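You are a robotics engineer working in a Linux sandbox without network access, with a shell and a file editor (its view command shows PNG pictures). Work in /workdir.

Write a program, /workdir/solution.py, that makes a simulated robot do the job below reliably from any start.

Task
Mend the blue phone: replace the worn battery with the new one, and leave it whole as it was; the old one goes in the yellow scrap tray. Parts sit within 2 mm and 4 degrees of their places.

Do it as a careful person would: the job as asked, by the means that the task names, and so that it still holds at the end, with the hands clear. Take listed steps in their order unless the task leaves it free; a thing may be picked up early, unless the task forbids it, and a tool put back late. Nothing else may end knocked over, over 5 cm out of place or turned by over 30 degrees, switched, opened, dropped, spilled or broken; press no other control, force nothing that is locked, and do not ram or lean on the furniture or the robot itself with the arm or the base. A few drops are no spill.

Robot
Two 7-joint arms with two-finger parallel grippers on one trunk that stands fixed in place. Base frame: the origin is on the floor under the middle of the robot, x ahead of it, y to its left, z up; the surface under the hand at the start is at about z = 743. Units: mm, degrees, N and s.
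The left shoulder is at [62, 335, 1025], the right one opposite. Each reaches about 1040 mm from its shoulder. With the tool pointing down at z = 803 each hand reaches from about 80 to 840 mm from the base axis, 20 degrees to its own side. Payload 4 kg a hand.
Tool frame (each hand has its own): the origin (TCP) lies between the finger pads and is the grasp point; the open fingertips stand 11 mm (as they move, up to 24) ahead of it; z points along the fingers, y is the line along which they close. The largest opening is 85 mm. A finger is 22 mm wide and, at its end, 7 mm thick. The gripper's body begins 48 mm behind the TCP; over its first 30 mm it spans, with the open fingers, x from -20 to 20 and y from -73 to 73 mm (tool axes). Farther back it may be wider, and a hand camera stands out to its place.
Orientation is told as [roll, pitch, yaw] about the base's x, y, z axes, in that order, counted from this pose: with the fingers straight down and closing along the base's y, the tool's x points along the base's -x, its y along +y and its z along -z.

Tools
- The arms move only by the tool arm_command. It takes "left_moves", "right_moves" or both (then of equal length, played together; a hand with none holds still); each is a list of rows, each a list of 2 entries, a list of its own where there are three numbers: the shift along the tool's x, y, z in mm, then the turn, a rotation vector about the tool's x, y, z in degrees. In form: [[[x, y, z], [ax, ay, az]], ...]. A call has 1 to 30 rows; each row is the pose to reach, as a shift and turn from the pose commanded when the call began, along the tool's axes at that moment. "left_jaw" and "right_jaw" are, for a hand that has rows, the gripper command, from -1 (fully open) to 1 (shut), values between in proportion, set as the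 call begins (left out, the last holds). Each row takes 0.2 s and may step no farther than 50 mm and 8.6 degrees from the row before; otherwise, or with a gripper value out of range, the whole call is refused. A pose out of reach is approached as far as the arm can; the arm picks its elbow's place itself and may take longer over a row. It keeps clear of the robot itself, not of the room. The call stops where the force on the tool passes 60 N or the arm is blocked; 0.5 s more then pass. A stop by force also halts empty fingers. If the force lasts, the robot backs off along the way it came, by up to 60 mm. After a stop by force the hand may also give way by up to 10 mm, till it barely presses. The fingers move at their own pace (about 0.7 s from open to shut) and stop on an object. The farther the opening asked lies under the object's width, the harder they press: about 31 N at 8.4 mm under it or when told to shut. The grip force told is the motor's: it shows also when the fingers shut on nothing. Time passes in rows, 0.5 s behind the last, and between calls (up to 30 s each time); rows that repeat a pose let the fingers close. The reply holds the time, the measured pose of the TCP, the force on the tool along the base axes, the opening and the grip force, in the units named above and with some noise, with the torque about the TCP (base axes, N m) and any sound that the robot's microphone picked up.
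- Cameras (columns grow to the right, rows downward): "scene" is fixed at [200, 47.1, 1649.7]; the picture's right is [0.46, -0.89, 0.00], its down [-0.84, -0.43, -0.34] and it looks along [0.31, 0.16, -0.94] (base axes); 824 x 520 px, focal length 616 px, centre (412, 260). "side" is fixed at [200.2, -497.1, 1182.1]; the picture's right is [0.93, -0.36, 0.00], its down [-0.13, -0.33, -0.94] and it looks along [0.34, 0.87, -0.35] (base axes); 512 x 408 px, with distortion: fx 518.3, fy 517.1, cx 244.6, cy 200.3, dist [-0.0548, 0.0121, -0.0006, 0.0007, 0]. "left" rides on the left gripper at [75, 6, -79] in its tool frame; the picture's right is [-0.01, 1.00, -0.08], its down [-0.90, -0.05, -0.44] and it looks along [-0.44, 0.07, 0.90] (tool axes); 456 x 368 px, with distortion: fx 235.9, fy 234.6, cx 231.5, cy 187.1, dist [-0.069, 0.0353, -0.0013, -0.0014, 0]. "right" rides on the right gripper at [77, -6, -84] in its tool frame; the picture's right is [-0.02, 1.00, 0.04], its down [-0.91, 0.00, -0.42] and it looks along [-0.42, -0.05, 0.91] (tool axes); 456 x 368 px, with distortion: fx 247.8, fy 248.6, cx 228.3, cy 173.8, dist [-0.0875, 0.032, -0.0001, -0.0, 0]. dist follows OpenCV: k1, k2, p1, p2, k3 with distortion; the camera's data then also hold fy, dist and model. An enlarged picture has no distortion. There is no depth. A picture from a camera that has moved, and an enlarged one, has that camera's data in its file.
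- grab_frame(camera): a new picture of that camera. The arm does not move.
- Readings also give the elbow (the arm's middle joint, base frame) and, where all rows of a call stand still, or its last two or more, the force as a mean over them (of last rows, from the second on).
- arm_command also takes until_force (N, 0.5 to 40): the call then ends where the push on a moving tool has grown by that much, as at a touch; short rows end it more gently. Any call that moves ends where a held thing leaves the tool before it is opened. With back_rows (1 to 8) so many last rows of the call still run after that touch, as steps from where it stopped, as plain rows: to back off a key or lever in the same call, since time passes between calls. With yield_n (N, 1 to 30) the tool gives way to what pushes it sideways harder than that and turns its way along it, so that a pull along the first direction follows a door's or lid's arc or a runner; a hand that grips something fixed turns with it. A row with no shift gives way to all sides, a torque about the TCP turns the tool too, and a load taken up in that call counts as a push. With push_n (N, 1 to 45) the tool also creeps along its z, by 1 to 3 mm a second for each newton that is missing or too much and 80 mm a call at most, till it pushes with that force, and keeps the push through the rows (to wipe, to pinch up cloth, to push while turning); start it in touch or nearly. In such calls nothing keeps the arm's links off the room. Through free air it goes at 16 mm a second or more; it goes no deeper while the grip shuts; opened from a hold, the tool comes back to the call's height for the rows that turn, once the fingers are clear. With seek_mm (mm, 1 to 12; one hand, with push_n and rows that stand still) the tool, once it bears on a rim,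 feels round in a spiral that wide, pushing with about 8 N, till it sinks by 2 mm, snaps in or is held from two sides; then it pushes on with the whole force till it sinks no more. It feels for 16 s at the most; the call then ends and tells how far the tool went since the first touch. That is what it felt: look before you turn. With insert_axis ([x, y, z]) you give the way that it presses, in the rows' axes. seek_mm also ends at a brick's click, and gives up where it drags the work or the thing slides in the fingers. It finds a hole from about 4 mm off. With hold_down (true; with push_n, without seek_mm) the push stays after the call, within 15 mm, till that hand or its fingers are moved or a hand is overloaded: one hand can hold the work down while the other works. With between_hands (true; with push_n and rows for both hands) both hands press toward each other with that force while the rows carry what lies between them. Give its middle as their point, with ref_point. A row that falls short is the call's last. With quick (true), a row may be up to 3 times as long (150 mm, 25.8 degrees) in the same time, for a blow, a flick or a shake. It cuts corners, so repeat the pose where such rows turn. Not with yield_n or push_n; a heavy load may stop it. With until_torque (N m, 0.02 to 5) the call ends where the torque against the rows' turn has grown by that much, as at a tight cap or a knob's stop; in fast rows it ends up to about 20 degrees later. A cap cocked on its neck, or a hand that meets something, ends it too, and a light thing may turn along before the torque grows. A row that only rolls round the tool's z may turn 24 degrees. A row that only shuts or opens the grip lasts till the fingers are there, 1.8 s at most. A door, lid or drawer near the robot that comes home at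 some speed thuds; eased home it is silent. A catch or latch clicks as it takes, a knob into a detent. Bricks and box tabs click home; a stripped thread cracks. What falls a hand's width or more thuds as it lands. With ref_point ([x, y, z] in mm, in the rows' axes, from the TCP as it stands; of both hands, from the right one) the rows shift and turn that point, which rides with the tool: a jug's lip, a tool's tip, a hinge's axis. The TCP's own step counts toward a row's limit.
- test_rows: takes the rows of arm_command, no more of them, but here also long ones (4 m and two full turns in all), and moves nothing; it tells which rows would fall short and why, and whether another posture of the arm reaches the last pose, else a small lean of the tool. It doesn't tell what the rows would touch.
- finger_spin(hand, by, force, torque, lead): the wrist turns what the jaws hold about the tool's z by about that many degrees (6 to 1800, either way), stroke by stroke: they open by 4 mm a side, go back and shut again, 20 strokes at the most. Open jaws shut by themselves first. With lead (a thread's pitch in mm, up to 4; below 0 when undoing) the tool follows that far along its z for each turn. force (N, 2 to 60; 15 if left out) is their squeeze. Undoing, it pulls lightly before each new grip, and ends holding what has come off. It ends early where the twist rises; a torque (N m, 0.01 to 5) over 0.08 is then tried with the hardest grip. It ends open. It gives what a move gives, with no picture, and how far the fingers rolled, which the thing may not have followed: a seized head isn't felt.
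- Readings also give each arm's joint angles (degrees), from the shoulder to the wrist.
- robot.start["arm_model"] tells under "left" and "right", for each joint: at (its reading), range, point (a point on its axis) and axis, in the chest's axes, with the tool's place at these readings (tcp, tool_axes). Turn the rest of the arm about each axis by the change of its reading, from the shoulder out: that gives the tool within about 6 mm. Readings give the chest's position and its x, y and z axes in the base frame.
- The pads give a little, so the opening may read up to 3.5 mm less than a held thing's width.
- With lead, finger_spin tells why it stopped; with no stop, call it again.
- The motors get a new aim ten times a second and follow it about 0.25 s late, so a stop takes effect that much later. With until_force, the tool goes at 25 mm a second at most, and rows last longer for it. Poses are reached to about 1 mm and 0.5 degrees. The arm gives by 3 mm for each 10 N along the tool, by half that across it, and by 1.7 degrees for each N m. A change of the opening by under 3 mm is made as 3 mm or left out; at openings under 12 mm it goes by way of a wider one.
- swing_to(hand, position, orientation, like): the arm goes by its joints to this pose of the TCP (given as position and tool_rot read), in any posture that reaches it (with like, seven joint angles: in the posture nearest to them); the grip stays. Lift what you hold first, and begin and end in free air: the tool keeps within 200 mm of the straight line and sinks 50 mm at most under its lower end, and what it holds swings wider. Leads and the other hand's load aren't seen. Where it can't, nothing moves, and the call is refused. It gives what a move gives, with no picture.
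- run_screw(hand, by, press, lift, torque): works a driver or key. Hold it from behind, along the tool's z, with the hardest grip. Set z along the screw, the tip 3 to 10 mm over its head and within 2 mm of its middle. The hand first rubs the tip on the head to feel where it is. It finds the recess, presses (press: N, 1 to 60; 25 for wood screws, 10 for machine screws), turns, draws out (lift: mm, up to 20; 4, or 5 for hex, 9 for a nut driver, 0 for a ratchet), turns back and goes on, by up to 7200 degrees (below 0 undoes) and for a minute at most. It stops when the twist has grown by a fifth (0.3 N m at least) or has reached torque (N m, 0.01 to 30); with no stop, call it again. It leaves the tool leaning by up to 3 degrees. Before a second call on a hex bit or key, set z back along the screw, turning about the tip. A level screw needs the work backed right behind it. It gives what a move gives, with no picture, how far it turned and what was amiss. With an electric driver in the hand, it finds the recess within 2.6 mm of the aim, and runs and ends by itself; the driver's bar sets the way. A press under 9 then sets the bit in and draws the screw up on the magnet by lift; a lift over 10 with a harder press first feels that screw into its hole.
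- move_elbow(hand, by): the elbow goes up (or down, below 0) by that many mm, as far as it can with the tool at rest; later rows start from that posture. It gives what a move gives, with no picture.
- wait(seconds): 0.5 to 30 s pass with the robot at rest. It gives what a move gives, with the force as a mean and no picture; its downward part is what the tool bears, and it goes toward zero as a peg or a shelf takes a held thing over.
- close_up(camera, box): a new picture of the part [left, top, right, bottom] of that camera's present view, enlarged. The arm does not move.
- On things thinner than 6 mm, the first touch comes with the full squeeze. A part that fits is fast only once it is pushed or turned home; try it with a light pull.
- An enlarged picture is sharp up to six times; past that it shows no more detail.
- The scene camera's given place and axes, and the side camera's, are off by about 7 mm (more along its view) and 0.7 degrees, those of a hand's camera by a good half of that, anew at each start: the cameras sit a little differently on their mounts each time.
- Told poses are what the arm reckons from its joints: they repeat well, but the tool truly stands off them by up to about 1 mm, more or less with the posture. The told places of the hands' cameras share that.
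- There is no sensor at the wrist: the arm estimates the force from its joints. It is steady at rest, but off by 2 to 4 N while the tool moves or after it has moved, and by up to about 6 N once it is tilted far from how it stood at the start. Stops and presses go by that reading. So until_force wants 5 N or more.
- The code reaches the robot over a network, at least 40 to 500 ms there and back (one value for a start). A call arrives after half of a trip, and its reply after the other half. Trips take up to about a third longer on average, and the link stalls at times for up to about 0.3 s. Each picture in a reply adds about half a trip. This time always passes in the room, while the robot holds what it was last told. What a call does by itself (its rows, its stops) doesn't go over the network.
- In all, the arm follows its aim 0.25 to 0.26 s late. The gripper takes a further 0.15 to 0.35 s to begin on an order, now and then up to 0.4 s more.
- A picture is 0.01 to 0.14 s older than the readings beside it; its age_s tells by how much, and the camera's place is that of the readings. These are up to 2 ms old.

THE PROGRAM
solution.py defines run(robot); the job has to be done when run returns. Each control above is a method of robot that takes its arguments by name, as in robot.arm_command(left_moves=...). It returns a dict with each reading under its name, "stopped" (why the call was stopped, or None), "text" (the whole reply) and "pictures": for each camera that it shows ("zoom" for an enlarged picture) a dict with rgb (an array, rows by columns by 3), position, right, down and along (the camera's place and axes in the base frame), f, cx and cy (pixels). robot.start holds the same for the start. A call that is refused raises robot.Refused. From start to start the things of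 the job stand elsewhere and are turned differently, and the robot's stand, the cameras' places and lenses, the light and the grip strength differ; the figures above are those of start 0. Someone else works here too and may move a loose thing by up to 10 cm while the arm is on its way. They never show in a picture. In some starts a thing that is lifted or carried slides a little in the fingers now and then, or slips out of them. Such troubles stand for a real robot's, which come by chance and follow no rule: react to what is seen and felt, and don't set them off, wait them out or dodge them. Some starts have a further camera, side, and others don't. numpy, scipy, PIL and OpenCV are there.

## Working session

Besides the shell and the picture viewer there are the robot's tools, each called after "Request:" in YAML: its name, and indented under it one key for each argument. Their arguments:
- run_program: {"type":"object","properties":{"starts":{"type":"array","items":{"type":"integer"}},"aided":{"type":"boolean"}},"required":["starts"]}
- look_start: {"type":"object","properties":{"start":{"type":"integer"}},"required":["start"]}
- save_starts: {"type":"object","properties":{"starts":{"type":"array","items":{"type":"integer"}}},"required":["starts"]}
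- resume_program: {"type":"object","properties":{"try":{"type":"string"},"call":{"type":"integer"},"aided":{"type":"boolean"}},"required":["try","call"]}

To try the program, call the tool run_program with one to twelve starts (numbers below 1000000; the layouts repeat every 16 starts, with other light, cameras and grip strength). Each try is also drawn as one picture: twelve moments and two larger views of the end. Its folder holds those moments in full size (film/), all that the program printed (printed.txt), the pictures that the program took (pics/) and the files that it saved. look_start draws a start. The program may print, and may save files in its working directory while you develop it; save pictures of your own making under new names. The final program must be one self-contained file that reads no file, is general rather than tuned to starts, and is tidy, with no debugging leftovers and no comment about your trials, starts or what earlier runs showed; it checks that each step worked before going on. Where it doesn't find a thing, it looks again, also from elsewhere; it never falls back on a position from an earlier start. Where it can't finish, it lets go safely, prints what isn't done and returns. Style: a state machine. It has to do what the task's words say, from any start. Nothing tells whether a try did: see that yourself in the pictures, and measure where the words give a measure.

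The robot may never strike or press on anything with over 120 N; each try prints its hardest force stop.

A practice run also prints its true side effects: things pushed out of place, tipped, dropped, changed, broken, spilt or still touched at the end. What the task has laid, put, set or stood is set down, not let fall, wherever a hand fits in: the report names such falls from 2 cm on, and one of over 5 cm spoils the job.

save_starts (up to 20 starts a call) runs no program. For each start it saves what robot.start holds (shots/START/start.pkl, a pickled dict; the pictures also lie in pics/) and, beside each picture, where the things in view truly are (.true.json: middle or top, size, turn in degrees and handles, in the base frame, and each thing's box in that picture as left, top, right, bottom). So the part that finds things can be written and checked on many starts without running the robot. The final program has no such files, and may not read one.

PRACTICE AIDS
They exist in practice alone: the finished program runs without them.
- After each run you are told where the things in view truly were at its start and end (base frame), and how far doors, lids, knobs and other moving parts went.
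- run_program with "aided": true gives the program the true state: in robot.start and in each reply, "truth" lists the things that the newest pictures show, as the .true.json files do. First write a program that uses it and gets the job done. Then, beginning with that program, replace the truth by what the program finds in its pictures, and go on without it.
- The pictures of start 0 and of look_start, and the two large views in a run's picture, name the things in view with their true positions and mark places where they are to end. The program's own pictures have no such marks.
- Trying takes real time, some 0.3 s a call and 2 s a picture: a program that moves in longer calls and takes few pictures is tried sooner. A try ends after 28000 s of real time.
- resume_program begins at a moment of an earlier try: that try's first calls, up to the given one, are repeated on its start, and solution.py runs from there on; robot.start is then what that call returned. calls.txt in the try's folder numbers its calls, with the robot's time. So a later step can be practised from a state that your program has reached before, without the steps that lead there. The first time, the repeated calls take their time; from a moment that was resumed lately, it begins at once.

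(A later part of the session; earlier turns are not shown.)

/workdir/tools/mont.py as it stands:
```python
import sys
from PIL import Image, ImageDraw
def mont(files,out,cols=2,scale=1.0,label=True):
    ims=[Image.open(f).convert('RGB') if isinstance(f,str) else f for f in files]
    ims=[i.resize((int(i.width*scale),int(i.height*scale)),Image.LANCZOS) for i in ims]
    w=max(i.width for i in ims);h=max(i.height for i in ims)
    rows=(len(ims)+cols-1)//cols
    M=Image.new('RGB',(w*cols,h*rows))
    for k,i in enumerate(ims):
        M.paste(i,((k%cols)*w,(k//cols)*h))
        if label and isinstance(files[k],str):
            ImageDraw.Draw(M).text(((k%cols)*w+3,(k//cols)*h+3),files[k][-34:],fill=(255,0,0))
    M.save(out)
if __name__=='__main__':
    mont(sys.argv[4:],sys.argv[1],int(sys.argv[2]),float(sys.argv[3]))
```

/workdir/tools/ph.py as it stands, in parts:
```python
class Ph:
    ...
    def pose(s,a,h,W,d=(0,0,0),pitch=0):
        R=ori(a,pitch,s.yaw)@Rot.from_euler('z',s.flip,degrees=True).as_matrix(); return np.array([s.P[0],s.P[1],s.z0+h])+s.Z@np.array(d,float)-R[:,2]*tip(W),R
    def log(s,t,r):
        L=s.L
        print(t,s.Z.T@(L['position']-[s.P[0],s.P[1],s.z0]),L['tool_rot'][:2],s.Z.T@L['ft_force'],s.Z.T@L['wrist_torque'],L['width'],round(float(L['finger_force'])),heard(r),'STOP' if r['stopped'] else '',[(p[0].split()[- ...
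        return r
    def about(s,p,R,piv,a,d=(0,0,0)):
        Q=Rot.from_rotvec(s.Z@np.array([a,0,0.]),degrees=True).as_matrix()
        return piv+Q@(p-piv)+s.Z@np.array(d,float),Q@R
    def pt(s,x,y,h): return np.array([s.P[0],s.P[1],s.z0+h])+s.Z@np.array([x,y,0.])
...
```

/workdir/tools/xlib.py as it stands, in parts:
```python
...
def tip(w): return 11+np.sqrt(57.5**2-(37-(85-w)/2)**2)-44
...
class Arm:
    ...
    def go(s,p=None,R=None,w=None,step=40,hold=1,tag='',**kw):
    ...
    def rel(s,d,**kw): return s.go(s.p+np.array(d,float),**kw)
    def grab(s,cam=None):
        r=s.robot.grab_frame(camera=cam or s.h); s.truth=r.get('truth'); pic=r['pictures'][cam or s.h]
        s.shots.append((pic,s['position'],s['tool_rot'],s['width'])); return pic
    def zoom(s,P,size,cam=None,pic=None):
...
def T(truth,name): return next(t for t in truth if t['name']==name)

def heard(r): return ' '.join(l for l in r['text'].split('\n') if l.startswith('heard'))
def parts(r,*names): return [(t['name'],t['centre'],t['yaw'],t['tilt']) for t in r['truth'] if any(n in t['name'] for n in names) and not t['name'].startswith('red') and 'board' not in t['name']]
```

Request:
resume_program:
  try: "016_start5"
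  call: 47
  aided: true

```text
start 5: the program ran to its end; ended at 105 s after 36 calls; force stops 0; side effects: bs flex is still touched; picture: runs/018_start5/film.png
truly, at the start (base frame, mm): new battery middle [617.0, 18.0, 749.0], turned -94.0 degrees; phone chassis middle [558.0, 120.0, 762.0], turned -91.0 degrees; blue back cover middle [558.0, 120.0, 766.0], turned -91.0 degrees; scrap top [463.0, -33.0, 737.0], turned -82.0 degrees; blue parts board middle [488.0, 311.0, 736.0], turned -112.0 degrees; yellow scrap tray middle [463.0, -33.0, 745.0], turned -82.0 degrees; small display middle [541.0, 546.0, 748.0], turned -121.0 degrees; small battery board middle [612.0, -12.0, 740.0], turned -103.0 degrees; blue cleaning caddy middle [516.0, -371.0, 752.0], turned -78.0 degrees; clear screen lens middle [487.0, 579.0, 748.0], turned -121.0 degrees; white keymat middle [432.0, 612.0, 749.0], turned -121.0 degrees; red front cover middle [551.0, 631.0, 744.0], turned -121.0 degrees; leaflet middle [815.0, 104.0, 860.0], turned -96.0 degrees; wide parts board middle [526.0, 644.0, 739.0], turned -121.0 degrees; silver arrow pad middle [469.0, 680.0, 749.0], turned -121.0 degrees; green main board middle [589.0, 694.0, 747.0], turned -121.0 degrees
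truly, at the end (base frame, mm): new battery middle [617.0, 18.0, 749.0], turned -94.0 degrees; phone chassis middle [557.0, 120.0, 762.0], turned -91.0 degrees; amber flex link middle [547.0, 120.0, 766.0], turned -91.0 degrees; black inner frame middle [487.0, 275.0, 743.0], turned -91.0 degrees; blue back cover middle [488.0, 356.0, 744.0], turned -91.0 degrees; worn battery middle [547.0, 121.0, 764.0], turned -91.0 degrees; scrap top [463.0, -33.0, 737.0], turned -82.0 degrees; yellow scrap tray middle [463.0, -33.0, 745.0], turned -82.0 degrees; small battery board middle [612.0, -12.0, 740.0], turned -103.0 degrees; blue parts board middle [488.0, 311.0, 736.0], turned -112.0 degrees; leaflet middle [815.0, 104.0, 860.0], turned -96.0 degrees; blue cleaning caddy middle [516.0, -371.0, 752.0], turned -78.0 degrees; small display middle [541.0, 546.0, 748.0], turned -121.0 degrees
7), ('fra', -14.3), ('bat', 6.7)]
grip [-55.81   0.13  29.84] [0.1 0.4] [-0.6   0.19  5.3 ] [0.19 0.03 0.08] 14.0 43   [('bat', -8.3), ('cha', 4.7), ('lin', 7.7), ('fra', -14.3), ('bat', 6.7)]
2 [-55.79  -0.87  29.74] [-1.5  0.1] [-1.41  0.48  3.5 ] [-0.08 -0.18 -0.01] 14.0 44   [('bat', -8.3), ('cha', 4.7), ('lin', 7.7), ('fra', -14.3), ('bat', 6.7)]
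4 [-55.68  -1.57  29.84] [-3.1  0.1] [-0.38 -1.31  4.3 ] [0.06 0.04 0.07] 14.4 44   [('bat', -8.3), ('cha', 4.7), ('lin', 7.7), ('fra', -14.3), ('bat', 6.7)]
6 [-55.76  -2.67  30.44] [-6.1  0.2] [-1.45 -2.73  4.5 ] [ 0.35 -0.17  0.05] 14.4 43 heard: pop  [('bat', -8.3), ('cha', 4.7), ('lin', 9.7), ('fra', -14.3), ('bat', 6.7)]
lift [-56.19  -0.98  32.64] [-3.2  0.3] [-0.77 -1.81  1.1 ] [ 0.19 -0.22 -0.04] 14.4 44   [('bat', -8.3), ('cha', 4.7), ('lin', 11.7), ('fra', -14.3), ('bat', 6.7)]
lift [-55.9   -0.28  49.44] [0.2 0.1] [ 0.03 -1.7  -0.5 ] [ 0.23 -0.08 -0.11] 14.4 44   [('bat', -8.3), ('cha', 4.7), ('lin', 27.7), ('fra', -14.3), ('bat', 6.7)]
[('amber flex link', [547.0, 120.0, 785.0], -91.0, 4)]
8 [-56.01  -0.18  32.24] [0.2 0.1] [-0.08 -1.1   1.3 ] [ 0.1  -0.16 -0.1 ] 14.4 44   [('bat', -8.3), ('cha', 4.7), ('lin', 10.7), ('fra', -14.3), ('bat', 6.7)]
7 [-56.01   0.02  31.14] [0.2 0.1] [ 1.93 -1.67  0.  ] [ 0.23  0.08 -0.12] 14.4 44   [('bat', -8.3), ('cha', 4.7), ('lin', 9.7), ('fra', -14.3), ('bat', 6.7)]
6 [-56.01   0.22  30.44] [0.2 0.1] [ 0.71 -0.29  0.  ] [ 0.05 -0.09 -0.14] 14.4 44   [('bat', -8.3), ('cha', 4.7), ('lin', 8.7), ('fra', -14.3), ('bat', 6.7)]
5 [-55.81   0.13  30.24] [0.2 0.2] [ 0.3  -0.09  0.8 ] [ 0.02 -0.21 -0.12] 14.4 44   [('bat', -8.3), ('cha', 4.7), ('lin', 8.7), ('fra', -14.3), ('bat', 6.7)]
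4 [-55.81   0.13  30.24] [0.2 0.2] [-0.5   0.19  3.2 ] [ 0.07 -0.2  -0.11] 14.4 44   [('bat', -8.3), ('cha', 4.7), ('lin', 8.7), ('fra', -14.3), ('bat', 6.7)]
3 [-55.81   0.13  30.24] [0.2 0.2] [-1.21  0.58  5.4 ] [ 0.07 -0.2  -0.11] 14.4 44   [('bat', -8.3), ('cha', 4.7), ('lin', 8.7), ('fra', -14.3), ('bat', 6.7)]
1 [-55.81   0.13  30.24] [0.1 0.2] [-2.32  1.16  9.3 ] [ 0.1  -0.17 -0.1 ] 14.4 44   [('bat', -8.3), ('cha', 4.7), ('lin', 8.7), ('fra', -14.3), ('bat', 6.7)]
-1 [-55.81   0.13  30.14] [0.1 0.3] [-3.43  1.64 13.4 ] [ 0.12 -0.15 -0.1 ] 14.4 44   [('bat', -8.3), ('cha', 4.7), ('lin', 8.7), ('fra', -14.3), ('bat', 6.7)]
-3 [-55.81   0.13  30.14] [0.1 0.3] [-4.63  1.92 17.2 ] [ 0.19 -0.13 -0.09] 14.4 44   [('bat', -8.3), ('cha', 4.7), ('lin', 8.7), ('fra', -14.3), ('bat', 6.7)]
```

```bash
cd /workdir && head -8 runs/018_start5/printed.txt; tail -22 runs/018_start5/calls.txt | cut -c1-150; python3 tools/mont.py v/a.png 3 1.1 runs/018_start5/pics/*zoom.png
```

```text
9 [-56.2   -0.28  32.54] [0.1 0.2] [ 2.03 -1.66 -0.7 ] [ 0.3   0.17 -0.04] 20.0 0   [('bat', -8.3), ('cha', 4.7), ('lin', 7.7), ('fra', -14.3), ('bat', 6.7)]
7 [-55.91  -0.18  30.74] [0.1 0.2] [ 0.43 -1.99  0.1 ] [ 0.41 -0.06  0.01] 20.0 0   [('bat', -8.3), ('cha', 4.7), ('lin', 7.7), ('fra', -14.3), ('bat', 6.7)]
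6 [-55.8   -0.47  29.84] [0.1 0.2] [-0.51  0.39  0.2 ] [ 0.05 -0.2   0.04] 20.0 0   [('bat', -8.3), ('cha', 4.7), ('lin', 7.7), ('fra', -14.3), ('bat', 6.7)]
5 [-55.8   -0.47  29.74] [0.1 0.2] [-0.81  0.49  2.4 ] [ 0.05 -0.18  0.05] 20.0 0   [('bat', -8.3), ('cha', 4.7), ('lin', 7.7), ('fra', -14.3), ('bat', 6.7)]
4 [-55.8   -0.47  29.64] [0.1 0.3] [-1.62  0.87  4.7 ] [ 0.05 -0.19  0.04] 20.0 0   [('bat', -8.3), ('cha', 4.7), ('lin', 7.7), ('fra', -14.3), ('bat', 6.7)]
3 [-55.8   -0.47  29.64] [0.1 0.3] [-1.42  0.88  4.7 ] [ 0.05 -0.17  0.05] 20.0 0   [('bat', -8.3), ('cha', 4.7), ('lin', 7.7), ('fra', -14.3), ('bat', 6.7)]
grip [-55.81   0.13  29.84] [0.1 0.4] [-0.6   0.19  5.3 ] [0.19 0.03 0.08] 14.0 43   [('bat', -8.3), ('cha', 4.7), ('lin', 7.7), ('fra', -14.3), ('bat', 6.7)]
2 [-55.79  -0.87  29.74] [-1.5  0.1] [-1.41  0.48  3.5 ] [-0.08 -0.18 -0.01] 14.0 44   [('bat', -8.3), ('cha', 4.7), ('lin', 7.7), ('fra', -14.3), ('bat', 6.7)]
62 86.1 s arm_command
63 87.3 s arm_command
64 88.5 s arm_command
65 89.7 s arm_command
66 90.9 s arm_command
67 92.5 s arm_command
68 92.6 s grab_frame
69 92.7 s close_up
70 92.9 s grab_frame
71 93.0 s close_up
72 94.3 s arm_command
73 95.5 s arm_command
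74 96.7 s arm_command
75 97.9 s arm_command
76 99.1 s arm_command
77 100.3 s arm_command
78 101.5 s arm_command
79 102.7 s arm_command
80 103.9 s arm_command
81 105.1 s arm_command
82 105.2 s grab_frame
83 105.3 s close_up
```

View /workdir/v/a.png

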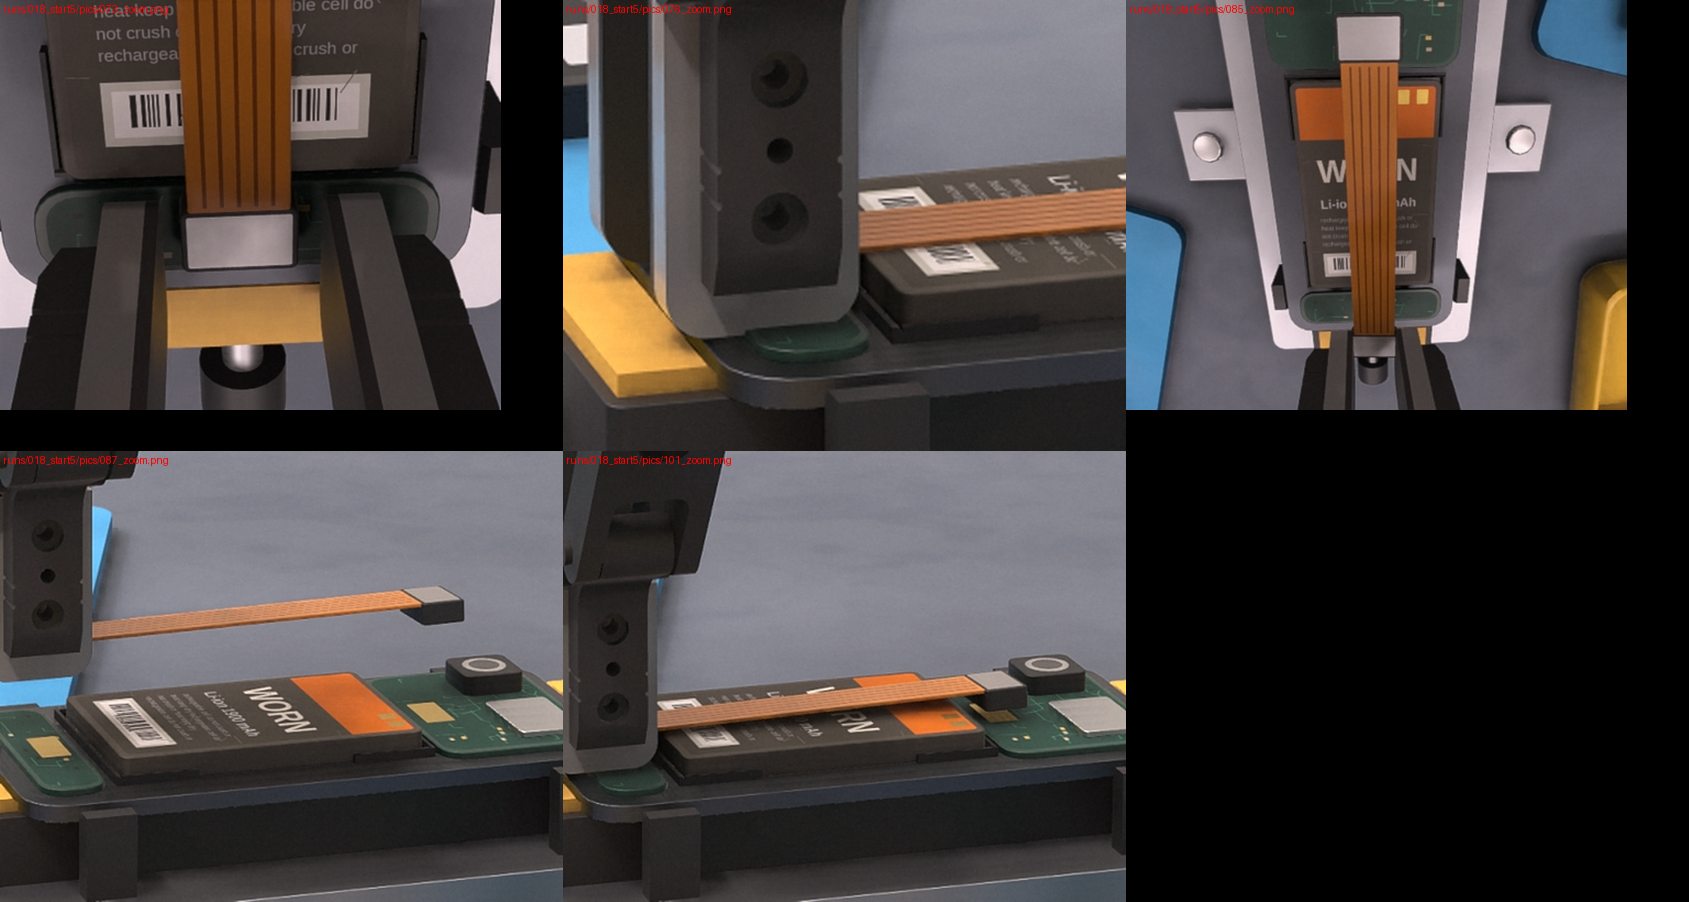

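```bash
cd /workdir && cat >> tools/ph.py <<'EOF'
    def link_off(H,x=-55.5):
        L=H.L; pose,log=H.pose,H.log
        L.go(*pose(0,20,14,(x,0,0)),w=20,hold=4)
        L.go(*pose(0,3,14,(x,0,0)),step=3)
        log('grip',L.go(w=0,hold=5)); piv=H.pt(x,-14,5); p,R=L.p,L.R
        for a in (2,4,6,8,10):
            if heard(log(a,L.go(*H.about(p,R,piv,a),hold=2))): break
        log('lift',L.go(*H.about(p,R,piv,a/2,(0,0,5)),hold=2))
        log('lift',L.go(*pose(0,45,14,(x,0,0)),step=5))
    def press(H,x,h,y=0,n=(0,-2,-4,-6,-8,-10,-13,-16,-19)):
        L=H.L; pose,log=H.pose,H.log
        L.go(*pose(0,h+10,0,(x,y,0)),w=0,hold=4)
        for d in n:
            if heard(log(d,L.go(*pose(0,h+d,0,(x,y,0)),step=3,hold=2))): break
        log('up',L.go(*pose(0,h+20,0,(x,y,0)),step=10))
EOF
cat > x.py <<'EOF'
def run(robot):
    H=Ph(robot,180); L=H.L; P=H.P; Z=H.Z; pose,log=H.pose,H.log
    x=-55.5
    log('o',L.go(*pose(0,6,14,(x,0,0)),w=22,hold=3)); print(parts(L.last,'link'))
    L.rel([0,0,20])
    H.press(-10.5,9.5); print(parts(L.last,'link'))
    H.link_off(); print(parts(L.last,'link'))
    b=H.B['centre']
    L.go([b[0]+100,b[1],L.p[2]]); L.go([b[0]+100,b[1],733+0.5+tip(14)],step=10); L.go(w=24,hold=3); L.rel([0,0,70]);  print(parts(L.last,'link'))
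    x=-10.5; W=40.5
    L.go(*pose(0,30,W,(x,0,0)),w=W+6,hold=4)
    pic=L.grab(); L.zoom(H.pt(-10,0,9),100,pic=pic)
    for h in (9,7,5,4,3,2,1): log(h,L.go(*pose(0,h,W,(x,0,0)),hold=2))
    L.zoom(H.pt(-10,0,9),60,'side')
    log('grip',L.go(w=20,hold=5)); piv=H.pt(x,-27,3.5); p,R=L.p,L.R
    for a in (1,2,3,4,5,6):
        if heard(log(a,L.go(*H.about(p,R,piv,a),hold=2))): break
    log('lift',L.go(*H.about(p,R,piv,a/2,(0,0,5)),hold=2))
    log('lift',L.go(*pose(0,30,W,(x,0,0)),step=5)); print(parts(L.last,'worn'))
    pic=L.grab(); L.zoom(H.pt(-10,0,20),100,pic=pic); L.zoom(H.pt(-10,0,9),70,'side')
EOF
cat tools/xlib.py tools/ph.py x.py > solution.py
```

```text
(no output)
```

Request:
resume_program:
  try: "018_start5"
  call: 76
  aided: true

```text
start 5: the program ran to its end; ended at 158 s after 46 calls; force stops 0; side effects: bs worn is still touched; picture: runs/019_start5/film.png
truly, at the start (base frame, mm): new battery middle [617.0, 18.0, 749.0], turned -94.0 degrees; phone chassis middle [558.0, 120.0, 762.0], turned -91.0 degrees; blue back cover middle [558.0, 120.0, 766.0], turned -91.0 degrees; scrap top [463.0, -33.0, 737.0], turned -82.0 degrees; blue parts board middle [488.0, 311.0, 736.0], turned -112.0 degrees; yellow scrap tray middle [463.0, -33.0, 745.0], turned -82.0 degrees; small display middle [541.0, 546.0, 748.0], turned -121.0 degrees; small battery board middle [612.0, -12.0, 740.0], turned -103.0 degrees; blue cleaning caddy middle [516.0, -371.0, 752.0], turned -78.0 degrees; clear screen lens middle [487.0, 579.0, 748.0], turned -121.0 degrees; white keymat middle [432.0, 612.0, 749.0], turned -121.0 degrees; red front cover middle [551.0, 631.0, 744.0], turned -121.0 degrees; leaflet middle [815.0,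 104.0, 860.0], turned -96.0 degrees; wide parts board middle [526.0, 644.0, 739.0], turned -121.0 degrees; silver arrow pad middle [469.0, 680.0, 749.0], turned -121.0 degrees; green main board middle [589.0, 694.0, 747.0], turned -121.0 degrees
truly, at the end (base frame, mm): new battery middle [617.0, 18.0, 749.0], turned -94.0 degrees; phone chassis middle [557.0, 120.0, 762.0], turned -91.0 degrees; amber flex link middle [633.0, 311.0, 736.0], turned -91.0 degrees; black inner frame middle [487.0, 275.0, 743.0], turned -91.0 degrees; blue back cover middle [488.0, 356.0, 744.0], turned -91.0 degrees; worn battery middle [547.0, 120.0, 789.0], turned -91.0 degrees; scrap top [463.0, -33.0, 737.0], turned -82.0 degrees; small battery board middle [612.0, -12.0, 740.0], turned -103.0 degrees; yellow scrap tray middle [463.0, -33.0, 745.0], turned -82.0 degrees; blue parts board middle [488.0, 311.0, 736.0], turned -112.0 degrees; leaflet middle [815.0, 104.0, 860.0], turned -96.0 degrees; blue cleaning caddy middle [516.0, -371.0, 752.0], turned -78.0 degrees; small display middle [541.0, 546.0, 748.0], turned -121.0 degrees
bat', 6.7)]
7 [-10.7   -0.29  28.54] [-0.1  0. ] [ 1.55 -2.97  0.2 ] [ 0.46  0.22 -0.1 ] 47.2 0   [('bat', -8.3), ('cha', 4.7), ('lin', -21.3), ('fra', -14.3), ('bat', 6.7)]
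5 [-10.69  -0.39  26.44] [-0.1  0. ] [ 1.16  2.22 -0.6 ] [-0.38  0.17 -0.07] 47.2 0   [('bat', -8.3), ('cha', 4.7), ('lin', -21.3), ('fra', -14.3), ('bat', 6.7)]
4 [-10.49  -0.48  25.64] [-0.2  0. ] [ 1.15 -2.58  1.2 ] [ 0.4   0.08 -0.12] 47.2 0   [('bat', -8.3), ('cha', 4.7), ('lin', -21.3), ('fra', -14.3), ('bat', 6.7)]
3 [-10.39  -0.58  25.44] [-0.1  0. ] [ 1.04 -2.48  3.2 ] [ 0.36  0.08 -0.14] 47.2 0   [('bat', -8.3), ('cha', 4.7), ('lin', -21.3), ('fra', -14.3), ('bat', 6.7)]
2 [-10.39  -0.48  25.44] [0.  0.1] [ 1.06 -3.38  5.  ] [ 0.37  0.07 -0.12] 47.2 0   [('bat', -8.3), ('cha', 4.7), ('lin', -21.3), ('fra', -14.3), ('bat', 6.7)]
1 [-10.39  -0.58  25.34] [-0.1  0. ] [-0.27 -2.    7.2 ] [ 0.36  0.09 -0.14] 47.2 0   [('bat', -8.3), ('cha', 4.7), ('lin', -21.3), ('fra', -14.3), ('bat', 6.7)]
grip [-10.21   0.22  26.64] [0.  0.2] [0.99 0.52 6.9 ] [ 0.07  0.27 -0.15] 40.4 43   [('bat', -8.3), ('cha', 4.7), ('lin', -21.3), ('fra', -14.3), ('bat', 6.7)]
1 [-10.2   -0.28  26.94] [-0.9  0.2] [ 0.52 -1.29 11.1 ] [ 0.15  0.19 -0.18] 40.4 42   [('bat', -8.3), ('cha', 4.7), ('lin', -21.3), ('fra', -14.3), ('bat', 6.7)]
2 [-10.19  -0.68  27.24] [-1.7  0.2] [2.99 0.55 6.2 ] [ 0.06  0.37 -0.1 ] 40.4 43   [('bat', -8.3), ('cha', 4.7), ('lin', -21.3), ('fra', -14.3), ('bat', 6.7)]
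3 [-10.28  -1.18  27.64] [-2.8  0.2] [ 1.02 -0.88  8.6 ] [-0.05  0.44 -0.14] 40.4 42   [('bat', -8.3), ('cha', 4.7), ('lin', -21.3), ('fra', -14.3), ('bat', 7.7)]
4 [-9.97 -2.07 28.04] [-4.   0.1] [-0.72  1.29  5.2 ] [-0.1  -0.21 -0.06] 40.4 43   [('bat', -8.3), ('cha', 4.7), ('lin', -21.3), ('fra', -14.3), ('bat', 7.7)]
5 [-10.06  -2.48  28.24] [-4.9  0.2] [-0.19 -0.4   8.  ] [ 0.13  0.   -0.07] 40.4 42   [('bat', -8.3), ('cha', 4.7), ('lin', -21.3), ('fra', -14.3), ('bat', 7.7)]
6 [-10.15  -2.78  28.74] [-6.   0.1] [-0.77 -1.71  9.1 ] [ 0.16  0.15 -0.03] 40.4 43   [('bat', -8.3), ('cha', 4.7), ('lin', -21.3), ('fra', -14.3), ('bat', 8.7)]
lift [-10.88  -1.19  28.54] [-3.2  0.1] [-0.04 -3.5  -1.5 ] [ 0.51  0.01 -0.08] 40.4 43   [('bat', -8.3), ('cha', 4.7), ('lin', -21.3), ('fra', -14.3), ('bat', 8.7)]
lift [-10.79  -0.49  51.84] [-0.2 -0.1] [ 1.44 -2.08 -1.9 ] [ 0.29  0.34 -0.13] 40.4 43   [('bat', -8.3), ('cha', 4.7), ('lin', -21.3), ('fra', -14.3), ('bat', 31.7)]
[('worn battery', [547.0, 120.0, 789.0], -91.0, 0)]
```

```bash
cd /workdir && cat runs/019_start5/printed.txt | sed "s/('bat', -8.3), //; s/('fra', -14.3), //"; tail -3 runs/019_start5/calls.txt; python3 tools/mont.py v/a.png 2 1.5 runs/019_start5/pics/*zoom.png
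```

```text
o [-55.91  -0.18  29.54] [-0.2  0. ] [ 2.61 -0.35  0.6 ] [ 0.02  0.28 -0.06] 22.0 0   [('cha', 4.7), ('lin', 8.7), ('bat', 6.7)]
[('amber flex link', [547.0, 120.0, 766.0], -93.0, 0)]
0 [-10.7    0.01  34.84] [-0.2  0.1] [ 1.35 -2.88  4.1 ] [0.5  0.19 0.  ] 0.0 34   [('cha', 4.7), ('lin', 8.7), ('bat', 6.7)]
-2 [-10.5    0.12  34.74] [-0.2  0.1] [-0.06 -2.3   8.1 ] [0.49 0.23 0.01] 0.0 34   [('cha', 4.7), ('lin', 8.7), ('bat', 6.7)]
-4 [-10.4    0.12  34.54] [-0.2  0.1] [-1.37 -1.92 11.7 ] [0.51 0.24 0.01] 0.0 34   [('cha', 4.7), ('lin', 8.7), ('bat', 6.7)]
-6 [-10.4    0.02  34.44] [-0.2  0.2] [-1.38 -1.12 15.1 ] [0.52 0.24 0.01] 0.0 34   [('cha', 4.7), ('lin', 8.7), ('bat', 6.7)]
-8 [-10.71   0.31  33.54] [-0.2  0. ] [-5.11  0.51 17.5 ] [ 0.38  0.17 -0.05] 0.0 34 heard: snap  [('cha', 4.7), ('lin', 7.7), ('bat', 6.7)]
up [-10.69  -0.39  52.94] [-0.2  0.1] [-0.24 -3.4   1.6 ] [ 0.51 -0.1  -0.04] 0.0 34   [('cha', 4.7), ('lin', 7.7), ('bat', 6.7)]
[('amber flex link', [547.0, 120.0, 765.0], -93.0, 0)]
grip [-55.72   0.93  29.74] [-0.1  0.2] [-2.8  -0.05  8.9 ] [ 0.32 -0.17 -0.23] 14.4 44   [('cha', 4.7), ('lin', 7.7), ('bat', 6.7)]
2 [-55.51   0.13  29.74] [-1.8  0.1] [-2.91  0.55  5.5 ] [ 0.05 -0.09 -0.07] 14.4 44   [('cha', 4.7), ('lin', 7.7), ('bat', 6.7)]
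4 [-55.9   -0.28  29.94] [-3.5  0.2] [-0.69 -0.71  3.4 ] [ 0.02 -0.08 -0.05] 14.4 43   [('cha', 4.7), ('lin', 7.7), ('bat', 6.7)]
6 [-55.78  -1.57  30.34] [-6.   0.2] [-0.2 -0.2  5.8] [0.12 0.07 0.  ] 14.4 44 heard: pop  [('cha', 4.7), ('lin', 9.7), ('bat', 6.7)]
lift [-55.59  -1.07  31.94] [-3.4  0. ] [-0.36 -2.41  0.2 ] [0.51 0.03 0.  ] 14.4 44   [('cha', 4.7), ('lin', 10.7), ('bat', 6.7)]
lift [-55.91  -0.18  68.34] [-0.5 -0.1] [ 0.71 -0.69 -0.9 ] [ 0.06  0.01 -0.05] 14.4 44   [('cha', 4.7), ('lin', 46.7), ('bat', 6.7)]
[('amber flex link', [547.0, 119.0, 804.0], -92.0, 3)]
[('amber flex link', [633.0, 311.0, 736.0], -91.0, 0)]
9 [-11.21   0.5   30.34] [-0.1  0. ] [ 0.33 -1.49  0.2 ] [ 0.18 -0.03 -0.09] 47.2 0   [('cha', 4.7), ('lin', -21.3), ('bat', 6.7)]
7 [-10.7   -0.29  28.54] [-0.1  0. ] [ 1.55 -2.97  0.2 ] [ 0.46  0.22 -0.1 ] 47.2 0   [('cha', 4.7), ('lin', -21.3), ('bat', 6.7)]
5 [-10.69  -0.39  26.44] [-0.1  0. ] [ 1.16  2.22 -0.6 ] [-0.38  0.17 -0.07] 47.2 0   [('cha', 4.7), ('lin', -21.3), ('bat', 6.7)]
4 [-10.49  -0.48  25.64] [-0.2  0. ] [ 1.15 -2.58  1.2 ] [ 0.4   0.08 -0.12] 47.2 0   [('cha', 4.7), ('lin', -21.3), ('bat', 6.7)]
3 [-10.39  -0.58  25.44] [-0.1  0. ] [ 1.04 -2.48  3.2 ] [ 0.36  0.08 -0.14] 47.2 0   [('cha', 4.7), ('lin', -21.3), ('bat', 6.7)]
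2 [-10.39  -0.48  25.44] [0.  0.1] [ 1.06 -3.38  5.  ] [ 0.37  0.07 -0.12] 47.2 0   [('cha', 4.7), ('lin', -21.3), ('bat', 6.7)]
1 [-10.39  -0.58  25.34] [-0.1  0. ] [-0.27 -2.    7.2 ] [ 0.36  0.09 -0.14] 47.2 0   [('cha', 4.7), ('lin', -21.3), ('bat', 6.7)]
grip [-10.21   0.22  26.64] [0.  0.2] [0.99 0.52 6.9 ] [ 0.07  0.27 -0.15] 40.4 43   [('cha', 4.7), ('lin', -21.3), ('bat', 6.7)]
1 [-10.2   -0.28  26.94] [-0.9  0.2] [ 0.52 -1.29 11.1 ] [ 0.15  0.19 -0.18] 40.4 42   [('cha', 4.7), ('lin', -21.3), ('bat', 6.7)]
2 [-10.19  -0.68  27.24] [-1.7  0.2] [2.99 0.55 6.2 ] [ 0.06  0.37 -0.1 ] 40.4 43   [('cha', 4.7), ('lin', -21.3), ('bat', 6.7)]
3 [-10.28  -1.18  27.64] [-2.8  0.2] [ 1.02 -0.88  8.6 ] [-0.05  0.44 -0.14] 40.4 42   [('cha', 4.7), ('lin', -21.3), ('bat', 7.7)]
4 [-9.97 -2.07 28.04] [-4.   0.1] [-0.72  1.29  5.2 ] [-0.1  -0.21 -0.06] 40.4 43   [('cha', 4.7), ('lin', -21.3), ('bat', 7.7)]
5 [-10.06  -2.48  28.24] [-4.9  0.2] [-0.19 -0.4   8.  ] [ 0.13  0.   -0.07] 40.4 42   [('cha', 4.7), ('lin', -21.3), ('bat', 7.7)]
6 [-10.15  -2.78  28.74] [-6.   0.1] [-0.77 -1.71  9.1 ] [ 0.16  0.15 -0.03] 40.4 43   [('cha', 4.7), ('lin', -21.3), ('bat', 8.7)]
lift [-10.88  -1.19  28.54] [-3.2  0.1] [-0.04 -3.5  -1.5 ] [ 0.51  0.01 -0.08] 40.4 43   [('cha', 4.7), ('lin', -21.3), ('bat', 8.7)]
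lift [-10.79  -0.49  51.84] [-0.2 -0.1] [ 1.44 -2.08 -1.9 ] [ 0.29  0.34 -0.13] 40.4 43   [('cha', 4.7), ('lin', -21.3), ('bat', 31.7)]
[('worn battery', [547.0, 120.0, 789.0], -91.0, 0)]
120 157.2 s close_up
121 157.3 s grab_frame
122 157.5 s close_up
```

View /workdir/v/a.png

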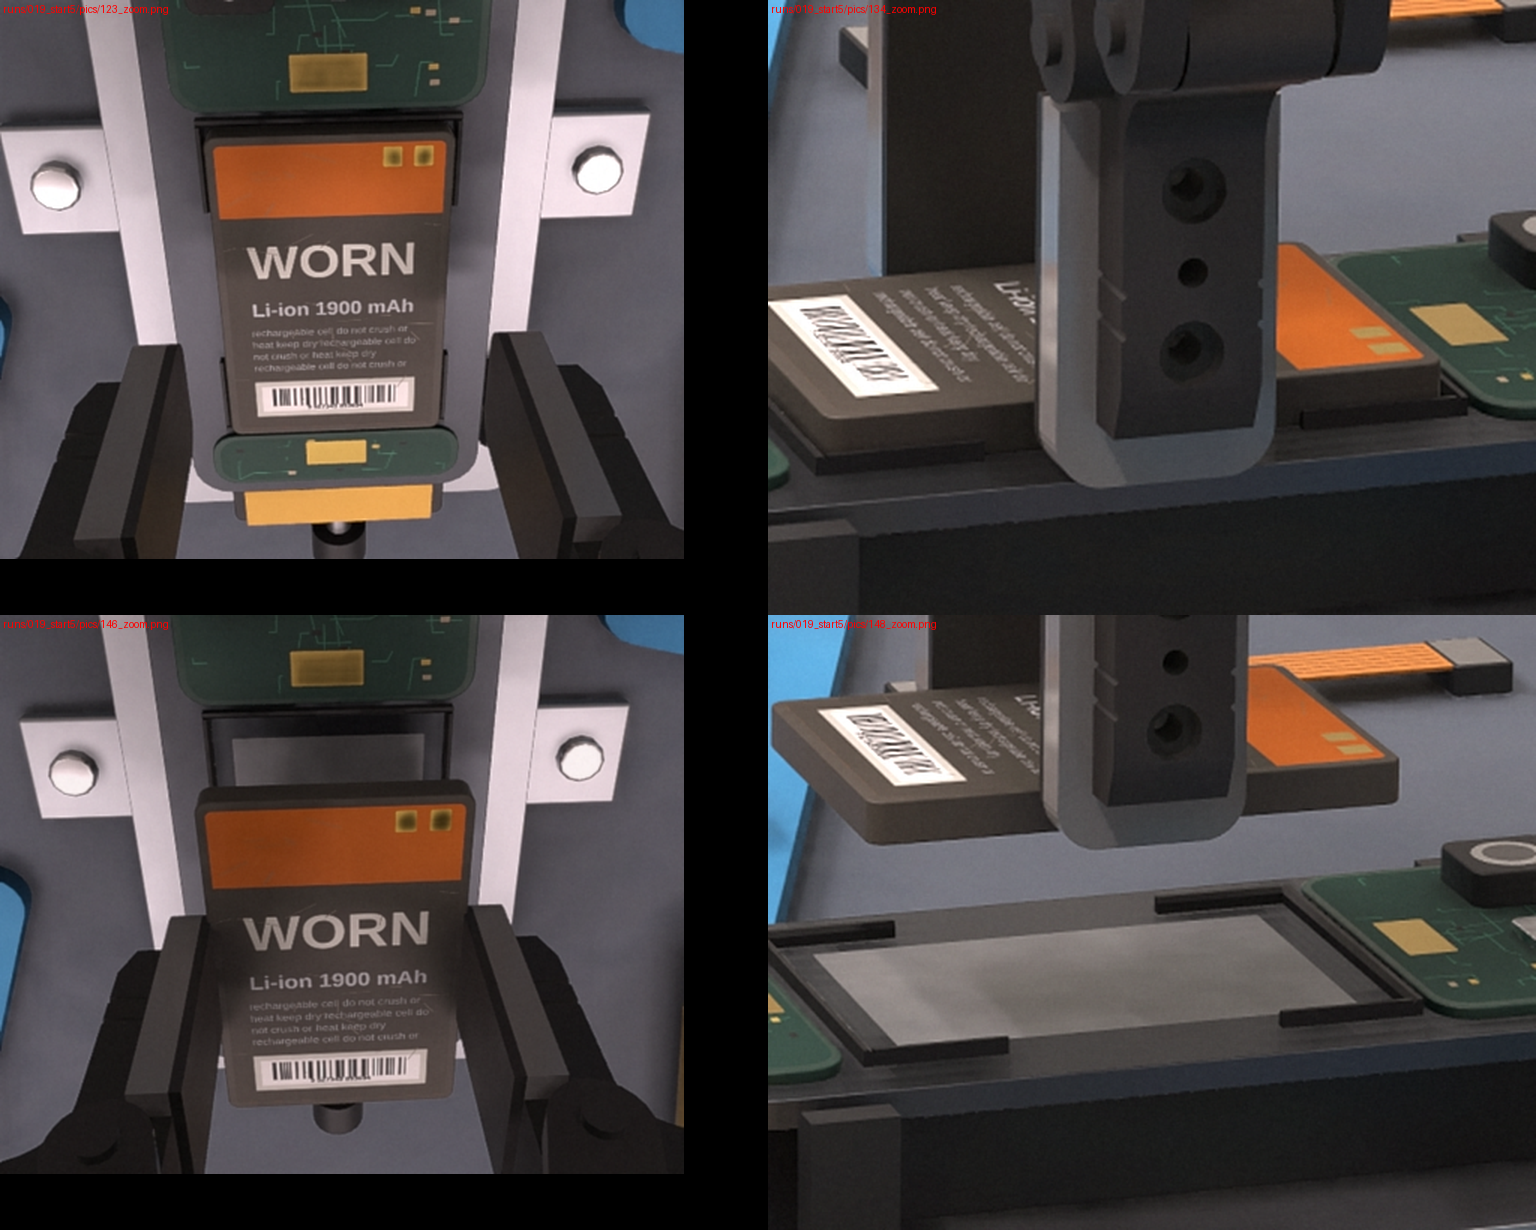

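```bash
cd /workdir && cat > x.py <<'EOF'
def run(robot):
    H=Ph(robot,180); L=H.L; P=H.P; Z=H.Z; pose=H.pose
    def log(t,r): print(t,Z.T@(L['position']-[P[0],P[1],H.z0]),Z.T@L['ft_force'],heard(r),[p[1:] for p in parts(r,'worn')]); return r
    H.log=log
    x=-10.5; W=40.5
    for dx,dy in ((0,0),(0.7,0),(1.4,0),(2.1,0),(-.7,0),(-1.4,0),(-2.1,0),(0,.7),(0,1.4),(0,2.1),(0,-.7),(0,-1.4),(0,-2.1)):
        L.go(*pose(0,14,W,(x+dx,dy,0)))
        log((dx,dy),L.go(*pose(0,1.5,W,(x+dx,dy,0)),step=2,hold=2))
        L.rel([0,0,10])
    L.go(*pose(0,14,W,(x,0,0)))
    log('in',L.go(*pose(0,1.5,W,(x,0,0)),step=2,hold=2))
    log('open',L.go(w=W+6,hold=3)); L.rel([0,0,20])
    H.press(x,8.5)
EOF
cat tools/xlib.py tools/ph.py x.py > solution.py
```

```text
(no output)
```

Request:
resume_program:
  try: "019_start5"
  call: 119
  aided: true

```text
start 5: the program ran to its end; ended at 236 s after 54 calls; force stops 0; side effects: none; picture: runs/020_start5/film.png
truly, at the start (base frame, mm): new battery middle [617.0, 18.0, 749.0], turned -94.0 degrees; phone chassis middle [558.0, 120.0, 762.0], turned -91.0 degrees; blue back cover middle [558.0, 120.0, 766.0], turned -91.0 degrees; scrap top [463.0, -33.0, 737.0], turned -82.0 degrees; blue parts board middle [488.0, 311.0, 736.0], turned -112.0 degrees; yellow scrap tray middle [463.0, -33.0, 745.0], turned -82.0 degrees; small display middle [541.0, 546.0, 748.0], turned -121.0 degrees; small battery board middle [612.0, -12.0, 740.0], turned -103.0 degrees; blue cleaning caddy middle [516.0, -371.0, 752.0], turned -78.0 degrees; clear screen lens middle [487.0, 579.0, 748.0], turned -121.0 degrees; white keymat middle [432.0, 612.0, 749.0], turned -121.0 degrees; red front cover middle [551.0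, 631.0, 744.0], turned -121.0 degrees; leaflet middle [815.0, 104.0, 860.0], turned -96.0 degrees; wide parts board middle [526.0, 644.0, 739.0], turned -121.0 degrees; silver arrow pad middle [469.0, 680.0, 749.0], turned -121.0 degrees; green main board middle [589.0, 694.0, 747.0], turned -121.0 degrees
truly, at the end (base frame, mm): new battery middle [617.0, 18.0, 749.0], turned -94.0 degrees; phone chassis middle [557.0, 120.0, 762.0], turned -91.0 degrees; amber flex link middle [633.0, 311.0, 736.0], turned -91.0 degrees; black inner frame middle [487.0, 275.0, 743.0], turned -91.0 degrees; blue back cover middle [488.0, 356.0, 744.0], turned -91.0 degrees; worn battery middle [548.0, 120.0, 764.0], turned -91.0 degrees; scrap top [463.0, -33.0, 737.0], turned -82.0 degrees; small battery board middle [612.0, -12.0, 740.0], turned -103.0 degrees; yellow scrap tray middle [463.0, -33.0, 745.0], turned -82.0 degrees; blue parts board middle [488.0, 311.0, 736.0], turned -112.0 degrees; leaflet middle [815.0, 104.0, 860.0], turned -96.0 degrees; blue cleaning caddy middle [516.0, -371.0, 752.0], turned -78.0 degrees; small display middle [541.0, 546.0, 748.0], turned -121.0 degrees
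(0, 0) [-9.8  -0.27 26.74] [-1.58 -1.03  8.1 ]  [([548.0, 120.0, 764.0], -91.0, 0)]
(0.7, 0) [-9.6  -0.37 26.74] [-1.83  1.77  3.8 ]  [([548.0, 120.0, 764.0], -91.0, 0)]
(1.4, 0) [-9.29 -0.46 27.84] [-2.23  1.46  8.2 ]  [([548.0, 120.0, 765.0], -91.0, 0)]
(2.1, 0) [-9.1  -0.16 28.04] [-3.21  0.44  9.1 ]  [([549.0, 120.0, 765.0], -91.0, 0)]
(-0.7, 0) [-10.4   -0.28  26.54] [-2.15 -3.14  4.2 ]  [([547.0, 120.0, 764.0], -91.0, 0)]
(-1.4, 0) [-10.6   -0.28  26.74] [ 1.   -0.08  5.8 ]  [([547.0, 120.0, 764.0], -91.0, 0)]
(-2.1, 0) [-11.69  -0.4   28.54] [ 1.57 -4.17  8.  ]  [([546.0, 120.0, 766.0], -91.0, 0)]
(0, 0.7) [-10.1    0.12  26.64] [-0.79 -0.61  2.3 ]  [([548.0, 121.0, 764.0], -91.0, 0)]
(0, 1.4) [-10.31   0.32  26.74] [2.79 0.45 4.  ]  [([547.0, 121.0, 764.0], -91.0, 0)]
(0, 2.1) [-9.53  1.53 28.64] [ 1.52 -0.97  8.4 ]  [([548.0, 122.0, 766.0], -91.0, 0)]
(0, -0.7) [-10.09  -0.38  26.64] [-0.39 -0.71  3.8 ]  [([548.0, 120.0, 764.0], -91.0, 0)]
(0, -1.4) [-9.79 -0.57 26.54] [0.55 2.91 5.8 ]  [([548.0, 120.0, 764.0], -91.0, 0)]
(0, -2.1) [-9.55 -2.77 28.44] [1.18 1.32 6.7 ]  [([548.0, 118.0, 766.0], -91.0, 0)]
in [-9.7  -0.37 26.64] [-1.28 -1.12  9.2 ]  [([548.0, 120.0, 764.0], -91.0, 0)]
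open [-9.7  -0.37 26.74] [ 0.72 -1.39  3.6 ]  [([548.0, 120.0, 764.0], -91.0, 0)]
0 [-10.19  -0.38  33.14] [0.1 0.2 1.7]  [([548.0, 120.0, 764.0], -91.0, 0)]
-2 [-10.29  -0.38  33.04] [-1.11  0.78  4.9 ]  [([548.0, 120.0, 764.0], -91.0, 0)]
-4 [-10.19  -0.38  32.94] [-2.22  1.16  8.6 ]  [([548.0, 120.0, 764.0], -91.0, 0)]
-6 [-10.19  -0.38  32.94] [-3.33  1.64 12.3 ]  [([548.0, 120.0, 764.0], -91.0, 0)]
-8 [-10.19  -0.38  32.94] [-4.44  2.22 15.9 ]  [([548.0, 120.0, 764.0], -91.0, 0)]
-10 [-10.19  -0.38  32.84] [-5.85  2.6  19.6 ]  [([548.0, 120.0, 764.0], -91.0, 0)]
-13 [-10.19  -0.38  32.84] [-7.56  3.37 24.9 ]  [([548.0, 120.0, 764.0], -91.0, 0)]
-16 [-10.19  -0.38  32.84] [-9.27  3.94 30.5 ]  [([548.0, 120.0, 764.0], -91.0, 0)]
-19 [-10.2   -0.28  32.84] [-10.88   4.71  35.8 ]  [([548.0, 120.0, 764.0], -91.0, 0)]
up [-10.6    0.11  52.64] [ 2.43 -1.96 -0.2 ]  [([548.0, 120.0, 764.0], -91.0, 0)]
```

```bash
cd /workdir && cat runs/016_start5/calls.txt | head -40 | tr '\n' ';'; cut -c1-140 runs/016_start5/printed.txt | head -30
```

```text
1 3.0 s arm_command;2 4.4 s arm_command;3 6.8 s arm_command;4 8.0 s arm_command;5 9.2 s arm_command;6 10.4 s arm_command;7 11.6 s arm_command;8 13.8 s arm_command;9 15.0 s arm_command;10 17.4 s arm_command;11 20.1 s arm_command;12 22.5 s arm_command;13 24.9 s arm_command;14 26.7 s arm_command;15 27.9 s arm_command;16 30.7 s arm_command;17 32.1 s arm_command;18 34.6 s arm_command;19 36.5 s arm_command;20 38.3 s arm_command;21 40.5 s arm_command;22 41.7 s arm_command;23 42.9 s arm_command;24 44.1 s arm_command;25 45.3 s arm_command;26 46.5 s arm_command;27 49.5 s arm_command;28 51.3 s arm_command;29 53.7 s arm_command;30 55.5 s arm_command;31 56.7 s arm_command;32 58.6 s arm_command;33 58.7 s grab_frame;34 58.9 s close_up;35 59.0 s close_up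;36 59.1 s close_up;37 60.4 s arm_command;38 60.5 s grab_frame;39 60.6 s close_up;40 60.8 s close_up;grip [-0.47 -1.71 21.14] [ 6.1 -0.1] [ 0.95 -2.88  1.6 ] [ 0.42 -0.01  0.07] 60.4 44   [('cha', 4.7), ('cov', 8.7)]
1 [-0.47 -1.71 21.14] [ 6.2 -0.1] [ 0.23 -1.6   4.3 ] [0.19 0.09 0.07] 60.8 44   [('cha', 4.7), ('cov', 8.7)]
2 [-0.25 -3.1  22.04] [8. 0.] [-1.68 -1.03  3.7 ] [ 0.27 -0.32 -0.04] 60.4 44 heard: pop  [('cha', 4.7), ('cov', 9.7)]
3 [-0.24 -3.3  22.34] [8.7 0. ] [-0.81  0.29  3.  ] [-0.07 -0.16 -0.05] 60.4 44   [('cha', 4.7), ('cov', 9.7)]
4 [-0.44 -3.31 22.74] [9.4 0. ] [-0.38 -0.91  2.2 ] [ 0.06 -0.02 -0.03] 60.4 44   [('cha', 4.7), ('cov', 9.7)]
open [-0.44 -3.31 22.64] [9.2 0. ] [ 0.42 -0.89  1.3 ] [ 0.14 -0.01 -0.03] 74.0 0   [('cha', 4.7), ('cov', 9.7)]
grip [-0.4  -0.11 27.84] [0.1 0. ] [ 0.54 -2.49  1.8 ] [0.25 0.1  0.01] 59.6 44   [('cha', 4.7), ('cov', 9.7)]
lift [-0.21  0.3  77.04] [0.1 0. ] [ 2.94 -2.15  0.2 ] [ 0.41  0.37 -0.08] 59.6 44   [('cha', 4.7), ('cov', 59.7)]
grip [-0.38 -0.91 26.14] [-0.1  0. ] [ 1.44 -2.18  3.8 ] [-0.07  0.18  0.01] 55.2 43   [('cha', 4.7), ('cov', -13.3)]
ease [-0.6  -0.01 26.04] [-0.1  0. ] [ 1.04 -2.38 -1.  ] [0.39 0.07 0.  ] 58.4 0   [('cha', 4.7), ('cov', -13.3)]
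down [-0.1   0.1  22.04] [0. 0.] [ 1.72 -1.07  1.1 ] [0.26 0.06 0.06] 59.2 2  STOP [('cha', 4.7), ('cov', -13.3)]
grip [ 0.   -0.1  24.44] [0.1 0.1] [-0.42  0.99  3.1 ] [ 0.13 -0.32 -0.03] 55.2 42 heard: pop  [('cha', 4.7), ('cov', -13.3)]
1 [-0.2  -0.2  24.54] [1.  0.1] [1.97 1.53 3.5 ] [-0.04  0.01 -0.07] 55.2 42   [('cha', 4.7), ('cov', -13.3)]
2 [-0.19 -0.4  24.94] [1.9 0.1] [0.6  0.11 3.8 ] [ 0.03 -0.06 -0.13] 55.2 42   [('cha', 4.7), ('cov', -13.3)]
3 [-0.18 -1.1  25.54] [2.9 0.1] [0.6  0.01 3.6 ] [ 0.05 -0.03 -0.05] 55.2 42   [('cha', 4.7), ('cov', -13.3)]
4 [-0.08 -1.4  25.94] [3.9 0. ] [1.   0.12 2.3 ] [-0.    0.08 -0.03] 55.2 42   [('cha', 4.7), ('cov', -13.3)]
lift [-0.39 -0.71 26.24] [ 1.8 -0.1] [ 1.13 -1.78  0.2 ] [ 0.31  0.12 -0.15] 55.2 42   [('cha', 4.7), ('cov', -13.3)]
lift [ 0.01 -0.7  78.64] [ 0.  -0.1] [ 1.33 -1.78  0.8 ] [0.32 0.11 0.02] 55.2 42   [('cha', 4.7), ('cov', -13.3)]
[{'name': 'phone chassis', 'centre': [557.0, 120.0, 762.0], 'size': [60.0, 126.0, 9.0], 'yaw': -91.0, 'tilt': 0, 'foot_top_z': [758.0, 767.0
```

```bash
cd /workdir && cat > x.py <<'EOF'
def run(robot):
    H=Ph(robot,0); L=H.L; P=H.P; Z=H.Z; pose=H.pose
    W=float(L['width']); name='inner' if W<57 else 'back'; h0=2 if W<57 else 6
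    def log(t,r): print(t,Z.T@(L['position']-[P[0],P[1],H.z0]),Z.T@L['ft_force'],heard(r),[p[1:] for p in parts(r,name)]); return r
    H.log=log; x=0
    L.grab(); L.zoom(H.pt(0,0,30),130,'side')
    for dx,dy in ((0,0),(1.4,0),(2.1,0),(3,0),(-1.4,0),(-2.1,0),(-3,0),(0,1.4),(0,2.1),(0,3),(0,-1.4),(0,-2.1),(0,-3)):
        L.go(*pose(0,20,W,(x+dx,dy,0)))
        if heard(log((dx,dy),L.go(*pose(0,h0+1,W,(x+dx,dy,0)),step=2,hold=2))): break
        L.rel([0,0,15])
    L.go(*pose(0,20,W,(x,0,0)))
    log('in',L.go(*pose(0,h0+1,W,(x,0,0)),step=2,hold=2))
    log('open',L.go(w=W+6,hold=3)); L.rel([0,0,20])
    H.press(x,12)
EOF
cat tools/xlib.py tools/ph.py x.py > solution.py
```

```text
(no output)
```

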